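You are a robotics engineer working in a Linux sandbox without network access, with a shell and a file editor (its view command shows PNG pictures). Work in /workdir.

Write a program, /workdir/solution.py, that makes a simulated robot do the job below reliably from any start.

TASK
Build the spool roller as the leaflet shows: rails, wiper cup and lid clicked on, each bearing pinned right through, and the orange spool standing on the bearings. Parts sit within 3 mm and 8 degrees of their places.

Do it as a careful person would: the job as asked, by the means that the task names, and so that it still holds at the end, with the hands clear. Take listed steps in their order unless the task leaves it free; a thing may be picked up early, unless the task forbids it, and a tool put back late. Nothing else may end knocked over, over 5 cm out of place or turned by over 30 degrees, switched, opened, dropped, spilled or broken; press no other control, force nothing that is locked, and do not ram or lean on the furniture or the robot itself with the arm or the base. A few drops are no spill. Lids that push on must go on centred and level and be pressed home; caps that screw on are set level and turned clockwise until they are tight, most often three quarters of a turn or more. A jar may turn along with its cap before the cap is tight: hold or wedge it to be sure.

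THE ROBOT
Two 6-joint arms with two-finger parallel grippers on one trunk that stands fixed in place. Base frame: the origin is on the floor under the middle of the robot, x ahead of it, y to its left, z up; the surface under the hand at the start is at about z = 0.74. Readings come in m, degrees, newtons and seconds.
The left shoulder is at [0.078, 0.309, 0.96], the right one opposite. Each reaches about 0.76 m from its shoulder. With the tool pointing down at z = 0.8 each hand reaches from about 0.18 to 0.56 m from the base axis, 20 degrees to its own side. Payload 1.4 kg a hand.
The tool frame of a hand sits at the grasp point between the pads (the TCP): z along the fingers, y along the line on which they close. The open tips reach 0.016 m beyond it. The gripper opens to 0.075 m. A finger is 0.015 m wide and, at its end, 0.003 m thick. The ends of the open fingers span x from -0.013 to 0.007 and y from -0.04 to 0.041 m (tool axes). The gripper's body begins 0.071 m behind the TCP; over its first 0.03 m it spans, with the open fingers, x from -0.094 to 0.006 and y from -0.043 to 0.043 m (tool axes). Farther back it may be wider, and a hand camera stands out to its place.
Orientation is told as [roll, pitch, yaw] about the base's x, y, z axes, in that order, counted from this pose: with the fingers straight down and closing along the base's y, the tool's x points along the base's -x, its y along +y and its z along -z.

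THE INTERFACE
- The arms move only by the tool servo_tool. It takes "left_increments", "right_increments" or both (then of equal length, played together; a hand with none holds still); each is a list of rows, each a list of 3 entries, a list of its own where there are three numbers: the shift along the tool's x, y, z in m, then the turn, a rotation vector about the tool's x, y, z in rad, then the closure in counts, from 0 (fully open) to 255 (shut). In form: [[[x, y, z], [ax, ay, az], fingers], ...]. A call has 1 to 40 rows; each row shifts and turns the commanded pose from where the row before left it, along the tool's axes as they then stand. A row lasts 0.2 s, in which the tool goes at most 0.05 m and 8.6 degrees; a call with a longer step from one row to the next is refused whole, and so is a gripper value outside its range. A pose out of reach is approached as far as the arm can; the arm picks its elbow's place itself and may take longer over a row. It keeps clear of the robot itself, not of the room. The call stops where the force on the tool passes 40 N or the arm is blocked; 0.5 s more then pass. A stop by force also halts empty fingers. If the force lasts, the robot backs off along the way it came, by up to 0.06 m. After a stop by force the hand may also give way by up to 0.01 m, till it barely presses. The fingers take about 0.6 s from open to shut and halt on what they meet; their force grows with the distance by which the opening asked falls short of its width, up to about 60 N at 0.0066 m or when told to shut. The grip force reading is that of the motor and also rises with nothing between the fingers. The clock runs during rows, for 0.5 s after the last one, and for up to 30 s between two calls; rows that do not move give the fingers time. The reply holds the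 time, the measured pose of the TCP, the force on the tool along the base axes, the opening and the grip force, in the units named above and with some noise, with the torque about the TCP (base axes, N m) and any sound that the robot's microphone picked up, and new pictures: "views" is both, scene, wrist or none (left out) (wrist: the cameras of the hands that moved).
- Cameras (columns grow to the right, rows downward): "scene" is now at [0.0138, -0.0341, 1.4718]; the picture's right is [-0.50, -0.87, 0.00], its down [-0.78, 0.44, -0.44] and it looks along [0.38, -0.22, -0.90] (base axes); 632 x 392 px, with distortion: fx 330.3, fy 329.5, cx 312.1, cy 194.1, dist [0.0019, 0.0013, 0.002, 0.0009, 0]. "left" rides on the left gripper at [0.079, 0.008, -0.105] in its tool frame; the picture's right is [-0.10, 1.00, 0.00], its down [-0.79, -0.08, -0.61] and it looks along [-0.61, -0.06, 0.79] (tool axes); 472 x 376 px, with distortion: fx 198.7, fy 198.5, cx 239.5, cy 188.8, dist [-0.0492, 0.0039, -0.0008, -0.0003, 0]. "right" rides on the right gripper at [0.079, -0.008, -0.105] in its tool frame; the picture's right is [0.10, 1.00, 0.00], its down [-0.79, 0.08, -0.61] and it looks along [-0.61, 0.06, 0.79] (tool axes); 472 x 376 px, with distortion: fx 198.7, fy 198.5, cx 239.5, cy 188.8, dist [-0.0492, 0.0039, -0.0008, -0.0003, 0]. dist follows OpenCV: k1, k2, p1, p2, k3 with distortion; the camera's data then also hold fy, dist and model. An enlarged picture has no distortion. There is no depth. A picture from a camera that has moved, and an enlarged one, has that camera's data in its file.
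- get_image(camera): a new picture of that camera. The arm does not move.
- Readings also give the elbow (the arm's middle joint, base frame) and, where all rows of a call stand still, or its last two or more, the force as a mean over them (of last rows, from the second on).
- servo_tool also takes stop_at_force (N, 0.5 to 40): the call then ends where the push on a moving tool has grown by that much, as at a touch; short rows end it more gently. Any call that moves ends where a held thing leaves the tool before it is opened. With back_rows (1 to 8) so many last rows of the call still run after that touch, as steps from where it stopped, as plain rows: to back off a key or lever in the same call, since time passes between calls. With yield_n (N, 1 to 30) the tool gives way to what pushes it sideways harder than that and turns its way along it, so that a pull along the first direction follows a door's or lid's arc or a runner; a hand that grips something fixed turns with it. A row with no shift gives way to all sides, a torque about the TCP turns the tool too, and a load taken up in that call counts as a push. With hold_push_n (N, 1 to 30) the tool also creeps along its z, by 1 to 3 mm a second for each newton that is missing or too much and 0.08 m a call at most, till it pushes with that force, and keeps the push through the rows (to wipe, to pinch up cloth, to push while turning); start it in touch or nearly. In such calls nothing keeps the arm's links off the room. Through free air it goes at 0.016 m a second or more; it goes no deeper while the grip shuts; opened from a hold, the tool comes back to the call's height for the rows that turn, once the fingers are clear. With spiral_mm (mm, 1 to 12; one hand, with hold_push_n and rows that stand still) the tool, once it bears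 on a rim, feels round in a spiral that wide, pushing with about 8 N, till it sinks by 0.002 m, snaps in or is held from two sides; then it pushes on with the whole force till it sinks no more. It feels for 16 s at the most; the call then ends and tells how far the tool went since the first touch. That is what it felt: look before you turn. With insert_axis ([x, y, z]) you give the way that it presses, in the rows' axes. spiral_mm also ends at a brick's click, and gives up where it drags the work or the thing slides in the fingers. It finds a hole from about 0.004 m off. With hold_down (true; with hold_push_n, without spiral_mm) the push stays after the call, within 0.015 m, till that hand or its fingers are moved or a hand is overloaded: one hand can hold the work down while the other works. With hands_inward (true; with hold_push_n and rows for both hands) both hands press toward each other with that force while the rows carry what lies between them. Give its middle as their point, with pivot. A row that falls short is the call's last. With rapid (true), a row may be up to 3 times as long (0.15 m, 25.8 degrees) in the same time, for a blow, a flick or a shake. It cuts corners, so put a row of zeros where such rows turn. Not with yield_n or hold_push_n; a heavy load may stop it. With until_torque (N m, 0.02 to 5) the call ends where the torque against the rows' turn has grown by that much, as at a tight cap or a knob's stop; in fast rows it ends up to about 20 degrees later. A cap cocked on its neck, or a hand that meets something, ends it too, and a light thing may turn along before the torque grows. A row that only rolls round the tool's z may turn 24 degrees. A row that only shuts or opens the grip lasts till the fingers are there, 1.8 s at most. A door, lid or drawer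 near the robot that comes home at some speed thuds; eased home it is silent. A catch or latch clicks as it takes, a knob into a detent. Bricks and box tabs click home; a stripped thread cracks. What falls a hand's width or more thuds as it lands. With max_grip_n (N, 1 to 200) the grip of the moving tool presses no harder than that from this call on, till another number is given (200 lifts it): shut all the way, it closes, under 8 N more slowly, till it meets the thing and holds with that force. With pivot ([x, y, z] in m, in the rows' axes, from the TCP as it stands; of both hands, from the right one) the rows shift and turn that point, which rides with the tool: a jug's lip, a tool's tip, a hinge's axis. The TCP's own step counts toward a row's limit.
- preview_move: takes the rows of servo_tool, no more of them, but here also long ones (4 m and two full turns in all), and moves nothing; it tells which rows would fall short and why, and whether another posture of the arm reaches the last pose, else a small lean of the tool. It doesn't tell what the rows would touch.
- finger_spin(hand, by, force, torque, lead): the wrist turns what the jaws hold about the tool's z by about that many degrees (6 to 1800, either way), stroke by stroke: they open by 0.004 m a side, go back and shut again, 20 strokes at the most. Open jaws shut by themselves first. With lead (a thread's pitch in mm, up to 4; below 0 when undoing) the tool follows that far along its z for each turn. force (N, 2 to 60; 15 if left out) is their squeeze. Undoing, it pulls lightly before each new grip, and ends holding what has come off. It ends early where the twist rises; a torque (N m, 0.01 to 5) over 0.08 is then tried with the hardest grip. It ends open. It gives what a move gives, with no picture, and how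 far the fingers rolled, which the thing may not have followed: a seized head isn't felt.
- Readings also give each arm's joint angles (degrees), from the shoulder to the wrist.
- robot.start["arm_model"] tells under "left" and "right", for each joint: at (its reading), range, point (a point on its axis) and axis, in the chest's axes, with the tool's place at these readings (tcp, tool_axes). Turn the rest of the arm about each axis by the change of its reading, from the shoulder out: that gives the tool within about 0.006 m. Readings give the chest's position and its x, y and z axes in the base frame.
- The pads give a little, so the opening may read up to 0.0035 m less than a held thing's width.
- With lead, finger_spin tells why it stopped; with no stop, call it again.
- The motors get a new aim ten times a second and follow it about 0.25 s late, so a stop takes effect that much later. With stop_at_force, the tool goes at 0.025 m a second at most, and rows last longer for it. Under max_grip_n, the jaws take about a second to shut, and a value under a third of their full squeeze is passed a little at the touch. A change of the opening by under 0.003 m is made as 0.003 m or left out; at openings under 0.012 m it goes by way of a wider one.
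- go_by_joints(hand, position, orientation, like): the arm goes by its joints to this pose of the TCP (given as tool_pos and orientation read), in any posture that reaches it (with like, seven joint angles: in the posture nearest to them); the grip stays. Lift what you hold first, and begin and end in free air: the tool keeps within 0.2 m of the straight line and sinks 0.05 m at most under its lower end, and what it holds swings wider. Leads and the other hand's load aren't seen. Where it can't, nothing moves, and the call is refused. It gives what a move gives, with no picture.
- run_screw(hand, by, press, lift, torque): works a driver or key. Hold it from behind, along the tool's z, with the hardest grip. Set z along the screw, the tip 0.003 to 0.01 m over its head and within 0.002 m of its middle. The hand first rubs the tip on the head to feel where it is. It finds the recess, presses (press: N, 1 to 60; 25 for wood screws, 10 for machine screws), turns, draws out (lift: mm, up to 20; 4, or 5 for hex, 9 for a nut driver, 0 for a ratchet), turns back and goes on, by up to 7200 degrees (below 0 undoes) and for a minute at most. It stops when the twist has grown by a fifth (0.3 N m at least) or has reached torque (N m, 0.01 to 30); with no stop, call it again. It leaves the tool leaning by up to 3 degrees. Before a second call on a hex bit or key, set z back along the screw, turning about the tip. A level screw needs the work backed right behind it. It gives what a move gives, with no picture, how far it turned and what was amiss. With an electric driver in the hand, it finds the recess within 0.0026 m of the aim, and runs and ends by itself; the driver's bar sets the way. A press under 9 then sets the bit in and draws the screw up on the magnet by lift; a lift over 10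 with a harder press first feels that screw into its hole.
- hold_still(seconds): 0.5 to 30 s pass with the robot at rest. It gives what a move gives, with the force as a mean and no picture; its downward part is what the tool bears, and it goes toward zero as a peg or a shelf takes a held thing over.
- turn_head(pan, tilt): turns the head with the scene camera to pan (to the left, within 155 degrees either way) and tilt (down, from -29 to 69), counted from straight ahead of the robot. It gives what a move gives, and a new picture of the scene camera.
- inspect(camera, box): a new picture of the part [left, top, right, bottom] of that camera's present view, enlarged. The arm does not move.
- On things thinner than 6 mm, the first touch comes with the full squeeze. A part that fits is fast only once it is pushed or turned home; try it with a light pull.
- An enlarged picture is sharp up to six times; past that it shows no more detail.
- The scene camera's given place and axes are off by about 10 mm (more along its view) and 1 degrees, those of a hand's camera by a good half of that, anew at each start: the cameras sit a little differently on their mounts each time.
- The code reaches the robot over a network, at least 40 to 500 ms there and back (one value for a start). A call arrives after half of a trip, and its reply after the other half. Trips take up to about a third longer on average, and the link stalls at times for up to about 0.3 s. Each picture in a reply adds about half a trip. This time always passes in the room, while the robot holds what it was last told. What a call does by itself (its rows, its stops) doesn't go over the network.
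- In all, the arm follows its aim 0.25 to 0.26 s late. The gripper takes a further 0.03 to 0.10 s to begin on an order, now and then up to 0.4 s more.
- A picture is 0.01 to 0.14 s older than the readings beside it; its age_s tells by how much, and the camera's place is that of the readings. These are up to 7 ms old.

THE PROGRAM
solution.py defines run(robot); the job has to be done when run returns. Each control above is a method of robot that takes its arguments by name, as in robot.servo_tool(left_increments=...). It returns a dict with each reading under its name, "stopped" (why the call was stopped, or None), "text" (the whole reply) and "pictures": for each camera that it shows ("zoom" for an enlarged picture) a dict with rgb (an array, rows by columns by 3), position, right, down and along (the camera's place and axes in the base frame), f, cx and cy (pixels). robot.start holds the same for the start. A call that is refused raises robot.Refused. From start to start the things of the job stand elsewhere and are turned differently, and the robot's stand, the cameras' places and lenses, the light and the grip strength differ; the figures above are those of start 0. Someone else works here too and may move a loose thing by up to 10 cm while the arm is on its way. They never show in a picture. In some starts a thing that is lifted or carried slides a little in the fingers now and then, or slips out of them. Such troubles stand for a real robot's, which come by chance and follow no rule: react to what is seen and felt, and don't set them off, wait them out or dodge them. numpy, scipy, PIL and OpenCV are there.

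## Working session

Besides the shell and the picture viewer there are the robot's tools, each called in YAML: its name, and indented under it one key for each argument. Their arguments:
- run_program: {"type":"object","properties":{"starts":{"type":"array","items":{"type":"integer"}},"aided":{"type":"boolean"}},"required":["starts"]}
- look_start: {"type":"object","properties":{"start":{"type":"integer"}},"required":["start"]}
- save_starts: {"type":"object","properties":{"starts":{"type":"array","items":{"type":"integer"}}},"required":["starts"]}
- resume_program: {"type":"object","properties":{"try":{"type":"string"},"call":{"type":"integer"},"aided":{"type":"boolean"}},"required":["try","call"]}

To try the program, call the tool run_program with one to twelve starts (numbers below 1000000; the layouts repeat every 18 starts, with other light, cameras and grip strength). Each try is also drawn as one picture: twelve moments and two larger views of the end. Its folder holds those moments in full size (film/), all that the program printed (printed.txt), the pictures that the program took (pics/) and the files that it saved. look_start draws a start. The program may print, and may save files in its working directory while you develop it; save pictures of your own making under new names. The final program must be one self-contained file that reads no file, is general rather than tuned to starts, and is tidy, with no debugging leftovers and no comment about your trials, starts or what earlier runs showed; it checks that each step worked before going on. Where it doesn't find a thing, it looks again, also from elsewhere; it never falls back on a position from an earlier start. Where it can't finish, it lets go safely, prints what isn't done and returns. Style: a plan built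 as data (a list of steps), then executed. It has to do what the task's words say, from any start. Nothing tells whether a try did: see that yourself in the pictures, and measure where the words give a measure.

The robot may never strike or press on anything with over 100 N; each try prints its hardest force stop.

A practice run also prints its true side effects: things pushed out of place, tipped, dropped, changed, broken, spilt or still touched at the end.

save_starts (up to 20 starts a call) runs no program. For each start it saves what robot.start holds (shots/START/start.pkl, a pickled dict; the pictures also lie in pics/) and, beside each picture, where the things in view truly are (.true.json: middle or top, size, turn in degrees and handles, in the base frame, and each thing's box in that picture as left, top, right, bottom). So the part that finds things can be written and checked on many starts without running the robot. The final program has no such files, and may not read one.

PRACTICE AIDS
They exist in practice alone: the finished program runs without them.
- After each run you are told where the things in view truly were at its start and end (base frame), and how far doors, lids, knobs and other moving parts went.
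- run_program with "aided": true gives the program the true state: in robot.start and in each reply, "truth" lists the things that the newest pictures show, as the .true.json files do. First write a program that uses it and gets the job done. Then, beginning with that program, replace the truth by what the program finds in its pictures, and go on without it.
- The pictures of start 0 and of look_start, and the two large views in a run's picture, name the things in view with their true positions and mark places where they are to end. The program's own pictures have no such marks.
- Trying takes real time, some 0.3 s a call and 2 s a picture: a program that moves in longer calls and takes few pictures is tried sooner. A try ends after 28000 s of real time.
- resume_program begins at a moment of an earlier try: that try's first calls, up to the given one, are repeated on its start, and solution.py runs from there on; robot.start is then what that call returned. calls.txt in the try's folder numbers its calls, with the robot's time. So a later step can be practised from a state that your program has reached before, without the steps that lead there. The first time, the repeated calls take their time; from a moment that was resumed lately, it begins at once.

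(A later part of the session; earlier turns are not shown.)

```bash
cd /workdir && cat src/p3_arm.py src/p5_survey.py
```

```text
# ---------------------------------------------------------------- arms

STIFFNESS = np.array([80, 80, 80, 10, 10, 10.0])                  # N m per radian of each joint
FRICTION = np.radians([0.28, 0.25, 0.13, 0.15, 0.25, 0.25])        # how far each joint trails its aim
PLAY = np.radians(0.13)                                            # slack in the first joint's gear
SAG = np.array([0, -0.02, 0.03, -0.05, 0, 0])                      # flex per metre of lever
ERROR_SIZES = np.r_[[0.04] * 6, [0.015] * 3, [0.012] * 2, spread(1.2, 0.5)]
FINGERS_DOWN = turn(EY, 180)
REAL_JOINTS = [0, 1, 3, 4, 5, 6]
WIDE_OPEN = 75
STRIDE = 2.5                                                       # mm that a part is fed in at a time
MOST_STRAIN = 12                                                   # mm that it may stay behind its aim
HARDEST_PUSH = 32                                                  # newtons


def dragged(drag, step):
    """Where joints stand within their friction, from -1 to 1, after a step."""
    return drag + (np.sign(step) - drag) * (1 - np.exp(-(step / np.radians(0.4)) ** 2))


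class Chain:
    """An arm's nominal kinematics, with the joints counted alike for both arms."""

    def __init__(self, model, chest):
        axes, points = (np.array(model[key])[REAL_JOINTS] for key in ("axis", "point"))
        mirror = np.sign(axes[0, 2])
        self.signs, self.zero = np.array([mirror, 1, 1, 1, mirror, mirror]), np.array([0, 0, 0, 0, 90, 0])
        self.low, self.high = np.sort(np.radians(self.signs * (np.array(model["range"])[REAL_JOINTS].T - self.zero)), 0)
        self.origin = np.array(chest) + np.r_[points[0, :2], points[1, 2]]
        wrist = points[4] + axes[4] * ((points[3] - points[4]) @ axes[4])
        links = np.diff([np.r_[points[0, :2], points[1, 2]], *points[1:4], wrist], axis=0)
        self.lengths = np.linalg.norm(links, axis=1)
        self.bend = np.radians(model["at"][1] + model["at"][3] - angle(links[2], EZ))
        self.tip = np.array(model["tool_axes"]) @ (model["tcp"] - wrist)

    def reading(self, q):
        return np.insert(np.degrees(q) * self.signs + self.zero, 2, 0).tolist()

    def frames(self, q):
        """The tool's pose, and a point on and the direction of each joint's axis."""
        q = np.moveaxis(np.asarray(q), -1, 0)[..., None]
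        out, side = np.cos(q[0]) * EX + np.sin(q[0]) * EY, np.cos(q[0]) * EY - np.sin(q[0]) * EX
        points = [self.origin + 0 * out]
        for length, pitch in zip(self.lengths, (np.pi / 2, q[1], q[1] + q[2] - self.bend, q[1] + q[2] + q[3])):
            points.append(points[-1] + length * (np.sin(pitch) * out + np.cos(pitch) * EZ))
        R = spin(q[0] * EZ) @ spin(pitch * EY) @ spin(q[4] * EX)
        axes = [EZ + 0 * out, side, side, side, R[..., 0], R[..., 2]]
        R = R @ spin(q[5] * EZ)
        return pose(R, points[-1] + R @ self.tip), np.stack(points + points[-1:], -2), np.stack(axes, -2)

    def forward(self, q):
        return self.frames(q)[0]

    def levers(self, q, point=None):
        """How the tool's centre, or another point of it, moves with each joint."""
        T, points, axes = self.frames(q)
        return np.cross(axes, (T[..., :3, 3] if point is None else point)[..., None, :] - points)

    def inverse(self, T):
        """The joints for poses of the tool; not a number where the arm is too short."""
        wrist = T[..., :3, 3] - T[..., :3, :3] @ self.tip - self.origin
        heading = np.arctan2(wrist[..., 1], wrist[..., 0])
        R = spin(-heading[..., None] * EZ) @ T[..., :3, :3]
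        pitch = np.arctan2(R[..., 0, 2], R[..., 2, 2]) % (2 * np.pi)
        offset, upper, fore, hand = self.lengths
        out = np.hypot(wrist[..., 0], wrist[..., 1]) - offset - hand * np.sin(pitch)
        up = wrist[..., 2] - hand * np.cos(pitch)
        cosine = (out ** 2 + up ** 2 - upper ** 2 - fore ** 2) / (2 * upper * fore)
        elbow = np.arccos(np.where(np.abs(cosine) < 0.985, cosine, np.nan))
        shoulder = np.arctan2(out, up) - np.arctan2(fore * np.sin(elbow), upper + fore * np.cos(elbow))
        return np.stack([heading, shoulder, elbow + self.bend, pitch - shoulder - elbow - self.bend,
                         -np.arcsin(R[..., 1, 2].clip(-1, 1)), np.arctan2(R[..., 1, 0], R[..., 1, 1])], -1)

    def room(self, q):
        """Degrees left to the nearest joint limit."""
        return np.nan_to_num(np.degrees(np.minimum(q - self.low, self.high - q).min(-1)), nan=-90)


class Arm:
    """One arm with its camera. Poses are the true ones, in the frame that the mat gives."""

    def __init__(self, robot, side):
        self.robot, self.side, self.picture = robot, side, robot.start["pictures"][side]
        self.chain = Chain(robot.start["arm_model"][side], robot.start["chest position"])
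        self.q = self.aim = self.motors = self.chain.inverse(self.read_pose(robot.start))
        self.given_mount = inv(self.read_pose(robot.start)) @ camera_pose(self.picture)
        self.mount, self.cast = self.given_mount, None
        self.errors, self.local, self.sightings = np.zeros(len(ERROR_SIZES)), np.eye(4), []
        self.drag = np.zeros(6)
        self.bias = np.zeros(6)         # how far each joint rests from its aim, friction aside
        self.burden = 0                 # the weight in newtons of what the hand holds
        self.closure, self.gap, self.squeeze, self.in_step = 0, WIDE_OPEN, 200, False
        self.clicks = 0                 # how many more snaps than pops it has heard

    # ---- where the arm is

    def read_pose(self, reply):
        R = Rotation.from_euler("xyz", reply[self.side + "_orientation"], degrees=True).as_matrix()
        return pose(R, reply[self.side + "_tool_pos"]) @ FINGERS_DOWN

    def note(self, motors):
        q = np.r_[np.clip(self.q[0], motors[0] - PLAY, motors[0] + PLAY), motors[1:]]
        self.drag, self.q, self.motors = dragged(self.drag, q - self.q), q, motors

    def listen(self, reply):
        heard = str(reply.get("heard"))
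        self.clicks += heard.count("snap") - heard.count("pop")

    def read(self, reply):
        self.note(self.chain.inverse(self.read_pose(reply)))
        self.gap = reply[self.side + "_finger_gap"] / MM
        self.listen(reply)
        log_reply(self, reply)  #D

    def flex(self, q, errors):
        return errors[:6] + (SAG + np.r_[0, errors[6:9], 0, 0]) * self.chain.levers(q)[..., 2]

    def model(self, q, errors):
        return moved(self.chain.forward(q + self.flex(q, errors)), np.r_[errors[9:11], 0]) @ twist(errors[11:])

    def pose_at(self, q):
        return self.model(q, self.errors) @ self.local

    @property
    def pose(self):
        return self.pose_at(self.q)

    def miss(self, T, point):
        """The mm by which a point that rides with the tool is off the place that it has at the pose T."""
        return (apply(self.pose @ inv(T), point) - point) / MM

    def joints_for(self, T):
        true = self.chain.inverse(moved(T @ inv(twist(self.errors[11:]) @ self.local), -np.r_[self.errors[9:11], 0]))
        safe = np.nan_to_num(true)
        return true - self.flex(safe - self.flex(safe, self.errors), self.errors)

    def strain(self, offsets):
        """The mm by which offsets of the joints would shift the tool."""
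        return np.linalg.norm(offsets @ self.chain.levers(self.q)) / MM

    def lean_into(self, q, force, point=None):
        """How far the joints' aims must lie beyond them for the tool to press with a force."""
        return self.chain.levers(np.nan_to_num(q), point) @ force / STIFFNESS

    def lag(self, q, drag):
        """How far the joints stay behind their aims for their friction and the hand's burden."""
        return FRICTION * drag + self.lean_into(q, self.burden * EZ)

    def learn(self, seen):
        """Takes in a sighting of the tool's true pose and fits the arm's errors to all sightings."""
        self.sightings.append((self.q, seen))
        joints, poses = map(np.array, zip(*self.sightings[-40:]))
        for _ in range(3):
            trials = self.errors + 1e-5 * np.eye(len(self.errors) + 1, len(self.errors), -1)
            misses = np.array([untwist(inv(self.model(joints, e)) @ poses) for e in trials]) / spread(0.8, 0.2)
            miss, J = misses[0].ravel(), (misses[1:] - misses[0]).reshape(len(self.errors), -1).T / 1e-5
            weights = 1 / np.sqrt(1 + (miss / 3) ** 2)
            self.errors = self.errors - np.linalg.solve(J.T * weights @ J + np.diag(ERROR_SIZES ** -2),
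                                                        J.T * weights @ miss + self.errors / ERROR_SIZES ** 2)
        self.local = inv(self.model(self.q, self.errors)) @ seen

    # ---- looking

    def look(self, point, zoom):
        direction = apply(inv(self.pose @ self.mount), point)
        reply = self.robot.inspect(camera=self.side, box=picture_box(self.picture, direction, zoom))
        view = View(reply["pictures"]["zoom"], self.cast)
        self.cast = view.cast
        self.listen(reply)
        self.note(self.chain.inverse(view.T @ inv(self.given_mount)))
        view.T = self.pose @ self.mount
        keep_view(view, self, reply)  #D
        return view

    def take_bearings(self, view, origin, landmarks):
        """Corrects the view and the arm's pose by the mat's lines. While the arm is little known,
        landmarks tell which of the mat's cells is which."""
        unknown = len(self.sightings) < 3
        T = locate_on_mat(view, origin, (15 if unknown else 5) * MM)
        if T is None:
            return
        if unknown:
            points, tangents = visible_edges(view, landmarks, [self.hand()])
            if len(points) < 100:
                return
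            view.T, steps = T, CELL * np.array([(x, y, 0) for x, y in product(range(-2, 3), repeat=2)])
            support = edge_support(view, points - steps[:, None], tangents, 2)
            log("   cell", steps[support.argmax()], np.sort(support)[-3:])  #D
            T = moved(T, steps[support.argmax()])
        view.T = T
        self.learn(T @ inv(self.mount))
        log("   learn", self.side, "local", untwist(self.local) / spread(1, 1))  #D

    def correct(self, view, change):
        """Takes it that things which seem to have changed so in the view have not, but the hand has."""
        view.T = inv(change) @ view.T
        self.local = self.local @ inv(self.pose) @ inv(change) @ self.pose

    def hand(self, whole=False):
        return hand_shape(round(self.gap), whole), self.pose

    def find_fingers(self):
        """Measures where the camera sits, from the outline of the open fingers."""
        view = self.look(apply(self.pose, -8 * MM * EZ), 2.2)
        frame = pose(view.T[:3, :3], self.pose[:3, 3])
        found = fit(view, [(finger_outline(self.gap), self.pose)], [], frame, spread((4, 4, 7), 0.3), seeds=8)
        if found.match > 0.6:
            self.mount = inv(found.change @ self.pose) @ view.T
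        return found.match > 0.6

    # ---- moving

    def play(self, aims, pace=1.0, **options):
        """Leads the joints' aims through a list of postures; tells whether all of it was played."""
        if np.isnan(aims).any():
            return False
        rows, last = [], self.chain.forward(self.aim)
        for aim in aims:
            aim = np.clip(aim, self.chain.low + 0.01, self.chain.high - 0.01)
            way = np.linspace(self.aim, aim, 9)
            steps = untwist(inv(self.chain.forward(way[:-1])) @ self.chain.forward(way[1:])) / spread(30, 6.5)
            count = int(8 * np.linalg.norm(steps.reshape(-1, 3), axis=1).max() / pace) + 1
            for T in self.chain.forward(np.linspace(self.aim, aim, count + 1)[1:]):
                step = untwist(inv(last) @ T).tolist()
                rows.append([step[:3], step[3:], self.closure])
                last = T
            self.aim = aim
        for first in range(0, len(rows), 40):
            reply = self.robot.servo_tool(**{self.side + "_increments": rows[first:first + 40]}, **options)
            self.read(reply)
            if reply["stopped"] or " short" in reply["text"]:
                self.aim, self.bias, self.in_step = self.q, np.zeros(6), False
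                return False
        return True

    def get_in_step(self):
        """After a stop the robot's own aim is only roughly known: in free air, gives it a new one."""
        if self.in_step:
            return
        aim = np.clip(self.q, self.chain.low + 0.03, self.chain.high - 0.03)
        T = self.chain.forward(aim) @ inv(FINGERS_DOWN)
        with suppress(self.robot.Refused):
            self.read(self.robot.go_by_joints(
                hand=self.side, position=T[:3, 3].tolist(), like=self.chain.reading(aim),
                orientation=Rotation.from_matrix(T[:3, :3]).as_euler("xyz", degrees=True).tolist()))
            self.aim, self.bias, self.in_step = aim, np.zeros(6), True

    def aims_along(self, way):
        """Aims that carry the joints through the postures in spite of their lag."""
        aims, q, drag = [], self.q, self.drag
        for goal in way:
            drag = dragged(drag, goal - q)
            self.bias = self.bias * np.exp(-self.strain(goal - q) / 120)
            aims.append(goal + self.bias + self.lag(goal, drag))
            q = goal
        return aims

    def is_free(self):
        """Learns by how much the joints stay behind their aims; tells whether that is as little as in free air."""
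        behind = self.aim - self.q - self.lag(self.q, self.drag)
        free = self.strain(behind) < MOST_STRAIN
        self.bias = behind * free
        DBG['strains'].append(self.strain(behind))  #D
        if not free: log("   held up", behind @ self.chain.levers(self.q) / MM)  #D
        return free

    def follow(self, way, pace=1.0):
        """Goes through postures in free air; tells whether nothing held the arm up."""
        return self.play(self.aims_along(way), pace) and self.is_free()

    def move(self, T, pace=1.0):
        """Moves the tool along a straight line."""
        start = self.pose
        x = untwist(inv(start) @ T)
        count = int(max(np.linalg.norm(x[:3]) / (12 * MM), np.linalg.norm(x[3:]) / 0.08)) + 1
        way = self.joints_for(start @ twist(np.linspace(0, 1, count + 1)[1:, None] * x))
        if self.chain.room(way).min() < -1.5:
            raise Trouble("a straight move leaves the arm's reach")
        return self.follow(way, pace)

    def aim_shifted(self, offset):
        return self.aim + np.diff(self.joints_for(moved(self.pose, [0 * offset, offset])), axis=0)[0]

    def nudge(self, offset):
        aim = self.aim_shifted(0.7 * offset)
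        heading = np.sign(aim[0] - self.aim[0]) * min(1, abs(aim[0] - self.aim[0]) / np.radians(0.06))
        aim[0] += 0.7 * (PLAY * heading - abs(heading) * (self.motors[0] - self.q[0]))
        return self.play([aim]) and self.is_free()

    def settle(self, T, point, tolerance, tries):
        """Moves to a pose and corrects until a point there is within the tolerance (mm along x, y, z).
        Tells whether the way was free."""
        free = is_near(self.pose, T, 2.5, 0.8) or self.move(T)
        for _ in range(tries):
            miss = self.miss(T, point)
            log("   settle", miss)  #D
            if not free or np.linalg.norm(miss / tolerance) < 1:
                break
            free = self.nudge(-miss * MM)
        return free

    def feed(self, T, point, way, rim, goal, slack, twisting):
        """Feeds a held part along a way towards the pose T, in short steps that each steer it back
        onto the line. Where it sticks it is wiggled, and then drawn back and tried anew. The part
        enters at rim mm from T. Tells whether it has come to goal mm from T, or sticks within slack of that."""
        ring = circle((0, 0, 0), way, 1, 5)
        fading = np.minimum(1, np.arange(8, 0, -1) / 4)[:, None]
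        stalls = steered = tries = 0
        for k in range(60):
            miss = self.miss(T, point)
            left, strain = -miss @ way, self.strain(self.aim - self.q - self.bias - self.lag(self.q, 0))
            outside = left > rim - 1.2
            log("   feed left %.1f" % left, miss + left * way, "strain %.1f" % strain, "stalls", stalls, "rot", untwist(self.pose @ inv(T))[3:] * 57.3)  #D
            if left < goal + (slack + 0.5 * tries) * (stalls > 1):
                return True
            if strain > MOST_STRAIN or stalls > (2 if outside else 6):
                rim, stalls, steered, tries = max(rim, left - 0.5), 0, 0, tries + 1
                if tries > 4 or not self.move(moved(T, -way * (left + 3.5) * MM)):
                    break
                continue
            astray = left > rim + 0.8 and np.linalg.norm(miss + left * way) > 0.8 and steered < 4
            step = 1.2 if outside and stalls else min(STRIDE, left - goal + 1.5)
            if astray or stalls and strain > 0.6 * MOST_STRAIN:
                step = 0.3
            here, ahead = self.joints_for(moved(T, -np.outer((left, left - step), way) * MM))
            aims = [self.aim + 0.6 * (here - self.q) + ahead - here]
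            if stalls:
                wiggle = ring[(np.arange(8) + k) % 5] * fading
                poses = moved(self.chain.forward(aims[0]), wiggle * min(4, 1.5 + stalls) * MM)
                aims = [*self.chain.inverse(poses @ turn(EZ, twisting * wiggle @ ring[0])), *aims]
            if not self.play(aims):
                break
            reached = -self.miss(T, point) @ way
            stalls = stalls + 1 if reached < rim + 0.8 and left - reached < (0.8 if stalls else 0.4 * step) else 0
            steered += astray
        return -self.miss(T, point) @ way < goal + slack + 1.3

    def press(self, T, force, point, steps=1):
        """Aims at a pose, and beyond it so that a point there presses with a force."""
        q = self.joints_for(T)
        goal = self.aims_along([q])[0] + self.lean_into(q, force, point)
        return self.play(np.linspace(self.aim, goal, steps + 1)[1:])

    def click(self, T, point, way, clicks):
        """Presses harder and harder until it has heard so many clicks, and eases off; tells whether it has."""
        for force in range(5, HARDEST_PUSH + 1, 3):
            if self.clicks >= clicks or not self.press(T, way * force, point, 2):
                break
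            log("   press", force, self.miss(T, point), DBG["last"][self.side + "_ft_force"])  #D
        self.press(T, 0 * way, point, 4)
        return self.clicks >= clicks

    def set_fingers(self, gap, squeeze=200, offset=0 * EZ):
        """Brings the fingers to a gap in mm (0 shuts them), with at most the squeeze in newtons,
        while the hand shifts by the offset."""
        self.closure = round(255 * (1 - min(gap, WIDE_OPEN) / WIDE_OPEN))
        options = {"max_grip_n": squeeze} if squeeze != self.squeeze else {}
        self.squeeze = squeeze
        self.play([self.aim_shifted(offset) if offset.any() else self.aim] * 2, **options)


# ---------------------------------------------------------------- finding the parts

def largest_patch(mask):
    labels, count = ndimage.label(mask)
    return labels == np.bincount(labels[mask], minlength=2).argmax() if count else mask


def mat_bounds(view):
    """The mat's least and greatest x and y."""
    patch = largest_patch(ndimage.binary_opening(view.mat, iterations=int(view.f / 300) + 1))
    if patch.sum() < 500:
        raise Trouble("the mat is not in view")
    points = view.ground(np.argwhere(patch)[:, ::-1])[:, :2]
    return np.percentile(points, (0.5, 99.5), axis=0)


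def bench_view(robot, pan):
    """The head camera's whole picture, and a sharp one of the mat, pieced together from enlarged ones."""
    whole = robot.turn_head(pan=pan, tilt=55)["pictures"]["scene"]
    overview = View(whole)
    xs, ys = (mat_bounds(overview) + [(-0.07, -0.1), (0.01, 0.17)]).T
    corners = overview.pixels(np.array(list(product(xs, ys, (TABLE, TABLE + 0.06)))))
    low, high = corners.min(0).clip(0), np.minimum(corners.max(0), overview.size)
    zoom = min(6, 1250 / overview.f)
    tile = overview.size / zoom
    size, centre = tuple(((high - low) * zoom).astype(int)), (overview.centre - low) * zoom
    rgb = np.zeros(size[::-1] + (3,), np.uint8)
    counts = np.ceil((high - low) / (tile - 8)).astype(int)
    for corner in product(*map(np.linspace, low - 4, high + 4 - tile, counts)):
        corner = np.clip(corner, 0, overview.size - tile)
        piece = robot.inspect(camera="scene", box=[*corner.tolist(), *(corner + tile).tolist()])["pictures"]["zoom"]
        (left, top), (right, bottom) = corner.astype(int), (corner + tile).astype(int)
        gain = whole["rgb"][top:bottom, left:right].mean((0, 1)) / piece["rgb"].mean((0, 1))
        scale = overview.f * zoom / piece["f"]
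        placing = np.c_[scale * np.eye(2), centre - scale * np.array([piece["cx"], piece["cy"]])]
        cv2.warpAffine((piece["rgb"] * gain).clip(0, 255).astype(np.uint8), placing, size, rgb,
                       cv2.INTER_LINEAR, cv2.BORDER_TRANSPARENT)
    return overview, View(dict(whole, rgb=rgb, f=overview.f * zoom, cx=centre[0], cy=centre[1]), overview.cast)


def find_leaflet(view, bounds):
    guess = pose(p=(bounds[1, 0], bounds[:, 1].mean(), TABLE))
    shape = leaflet_shape()
    fits = [fit(view, [(shape, T)], [], T, spread((20, 30, 0.1), (0.1, 0.1, 6)))
            for T in (guess @ shift(y=y) for y in (-120, -40, 40, 120))]
    best = int(np.argmax([f.match for f in fits]))
    log("  leaflet", [round(f.match, 2) for f in fits])  #D
    return shape, fits[best].change @ guess @ shift(y=(-120, -40, 40, 120)[best])


def filled(view, hulls, corner, size):
    """The pixels that convex hulls cover in a window of the view."""
    mask = np.zeros(tuple(size)[::-1], np.uint8)
    for hull in hulls:
        pixels = (view.pixels(hull) - corner).clip(-5000, 5000)
        cv2.fillConvexPoly(mask, cv2.convexHull(np.round(4 * pixels).astype(np.int32)), 1, shift=2)
    return mask


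def silhouette(view, bodies):
    return filled(view, [apply(T, hull) for shape, T in bodies for hull in shape.hulls], (0, 0), view.size)


def stamp(view, mask, kind, T, lit_above):
    """How well a kind's silhouette fits the mask near a pose, and the pose where it fits best."""
    middle = apply(T, kind.centre)
    scale = view.f / np.linalg.norm(middle - view.eye)
    hulls = [points[points[:, 2] > TABLE + lit_above * MM] for points in (apply(T, h) for h in kind.shape.hulls)]
    outline = view.pixels(np.vstack(hulls))
    corner = np.floor(outline.min(0) - 4 * MM * scale).astype(int)
    size = np.ceil(outline.max(0) + 4 * MM * scale).astype(int) - corner
    reach = int(0.4 * kind.size * scale)
    window = cv2.warpAffine(mask, np.c_[np.eye(2), reach - corner], tuple((size + 2 * reach).tolist()))
    scores = cv2.matchTemplate(window, filled(view, hulls, corner, size), cv2.TM_CCOEFF_NORMED)
    _, score, _, where = cv2.minMaxLoc(scores)
    return score, moved(T, view.ground(view.pixels(middle) + where - reach, middle[2] - TABLE) - middle)


def fit_part(view, kind, T, others, frame, doubt):
    """Fits a part near the pose T; a fit that does not lie on the part's colour is no match."""
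    found = fit(view, [(kind.shape, T)], others, frame, doubt)
    T = found.change @ T
    points = apply(T, kind.shape.skin)
    points = points[view.shows(points)]
    for shape, place in [(kind.shape, T), *others]:
        points = points[~shape.hides(apply(inv(place), points), apply(inv(place), view.eye), -0.15 * MM)]
    if not len(points):
        return replace(found, match=0.0)
    pixels, mask = view.pixels(points), view.masks["grey" if kind.colour == "pale" else kind.colour]
    share = sample(mask.astype(np.float32), 0.75 * pixels + 0.25 * pixels.mean(0)).mean()
    log("   colour %.2f" % share)  #D
    return found if share > 0.3 else replace(found, match=0.0)


def explained(view, body):
    """The share of the picture's edges within a body's silhouette that are the body's own."""
    near = np.zeros(view.size[::-1], np.uint8)
    near[tuple(np.round(view.pixels(visible_edges(view, [body], [], 1)[0])).astype(int).T[::-1])] = 1
    inside = cv2.erode(silhouette(view, [body]), np.ones((3, 3))) > 0
    strength = (np.sqrt(view.tensor(1)[inside][:, ::2].sum(1)) - 0.12).clip(0, 0.3)
    return (strength @ cv2.dilate(near, np.ones((4, 4)))[inside] + 1) / (strength.sum() + 1)


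@dataclass
class Find:
    score: float
    part: Part
    holders: list


def examine(view, masks, kind, pixel, others):
    """The ways in which the patch around a pixel could be a part of the given kind."""
    finds = []
    for rest in kind.rests:
        resting = kind.resting(rest)
        foot = view.ground(pixel, apply(resting, kind.centre)[2]) * (1, 1, 0) + TABLE * EZ
        score, T = max((stamp(view, masks[kind.colour], kind, moved(turn(EZ, yaw) @ resting, foot), rest.lit_above)
                        for yaw in rest.yaws), key=lambda found: found[0])
        holders = [(rest.holder, T @ inv(resting))] if rest.holder else []
        around = silhouette(view, holders) > silhouette(view, [(kind.shape, T)])
        if score > 0.4 and masks["dark"][around].sum() >= 0.25 * around.sum():
            finds.append(Find(score - 0.15 * (not rest.steady), Part(kind, T), holders))
            if holders:
                break
    finds = [find for find in finds if find.score > max(f.score for f in finds) - 0.2]
    for find in finds:
        found = fit(view, [find.part.body], others + find.holders, pose(p=find.part.middle),
                    spread((2.5, 2.5, 0.2), (0.2, 0.2, 6)), seeds=2)
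        find.part.pose = found.change @ find.part.pose
        log("    ", kind.name, find.part.middle / MM, "stamp %.2f match %.2f expl %.2f" % (find.score, found.match, explained(view, find.part.body) if found.count >= 20 else 0))  #D
        find.holders = [(shape, found.change @ T) for shape, T in find.holders]
        find.score = (find.score + 2 * found.match + explained(view, find.part.body)) / 4 if found.count >= 20 else 0
    return finds


def find_parts(view, wanted, known, bounds, ruled_out):
    """Finds as many as it can of the wanted kinds within the bounds, apart from the known bodies and
    from the points that are ruled out."""
    wanted, known, masks, finds = list(wanted), list(known), dict(view.masks), []
    scale = view.f / (view.eye[2] - TABLE) / 1.3
    brush = cv2.getStructuringElement(cv2.MORPH_ELLIPSE, (2 * round(1.3 * MM * scale) + 1,) * 2)
    for group in ([BASE], [RAIL], [SPOOL], [CUP, LID], [PLUG], [PIN, BEARING]):
        colour = group[0].colour
        while any(kind in wanted for kind in group):
            free = masks[colour] > cv2.dilate(silhouette(view, known), brush)
            masks[colour] = cv2.morphologyEx(free.astype(np.uint8), cv2.MORPH_OPEN, brush)
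            _, _, sizes, pixels = cv2.connectedComponentsWithStats(masks[colour])
            readings = []
            for area, pixel in zip(sizes[1:, 4], pixels[1:]):
                point = view.ground(pixel, 10 * MM)
                breadth = np.sqrt(area) * np.linalg.norm(point - view.eye) / view.f
                if ((bounds[0] < point[:2]) & (point[:2] < bounds[1])).all():
                    options = [find for kind in group if kind in wanted and 0.2 < breadth / kind.size < 1.6
                               for find in examine(view, masks, kind, pixel, known)]
                    readings += sorted(options, key=lambda find: -find.score)[:1]
            before = len(finds)
            for find in sorted(readings, key=lambda find: -find.score):
                taken = ruled_out + [other.part.middle for other in finds]
                apart = all(np.linalg.norm(find.part.middle - point) > 14 * MM for point in taken)
                if find.score > 0.55 and find.part.kind in wanted and apart:
                    wanted.remove(find.part.kind)
                    known.append(find.part.body)
                    finds.append(find)
            if len(finds) == before:
                break
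    return finds
```

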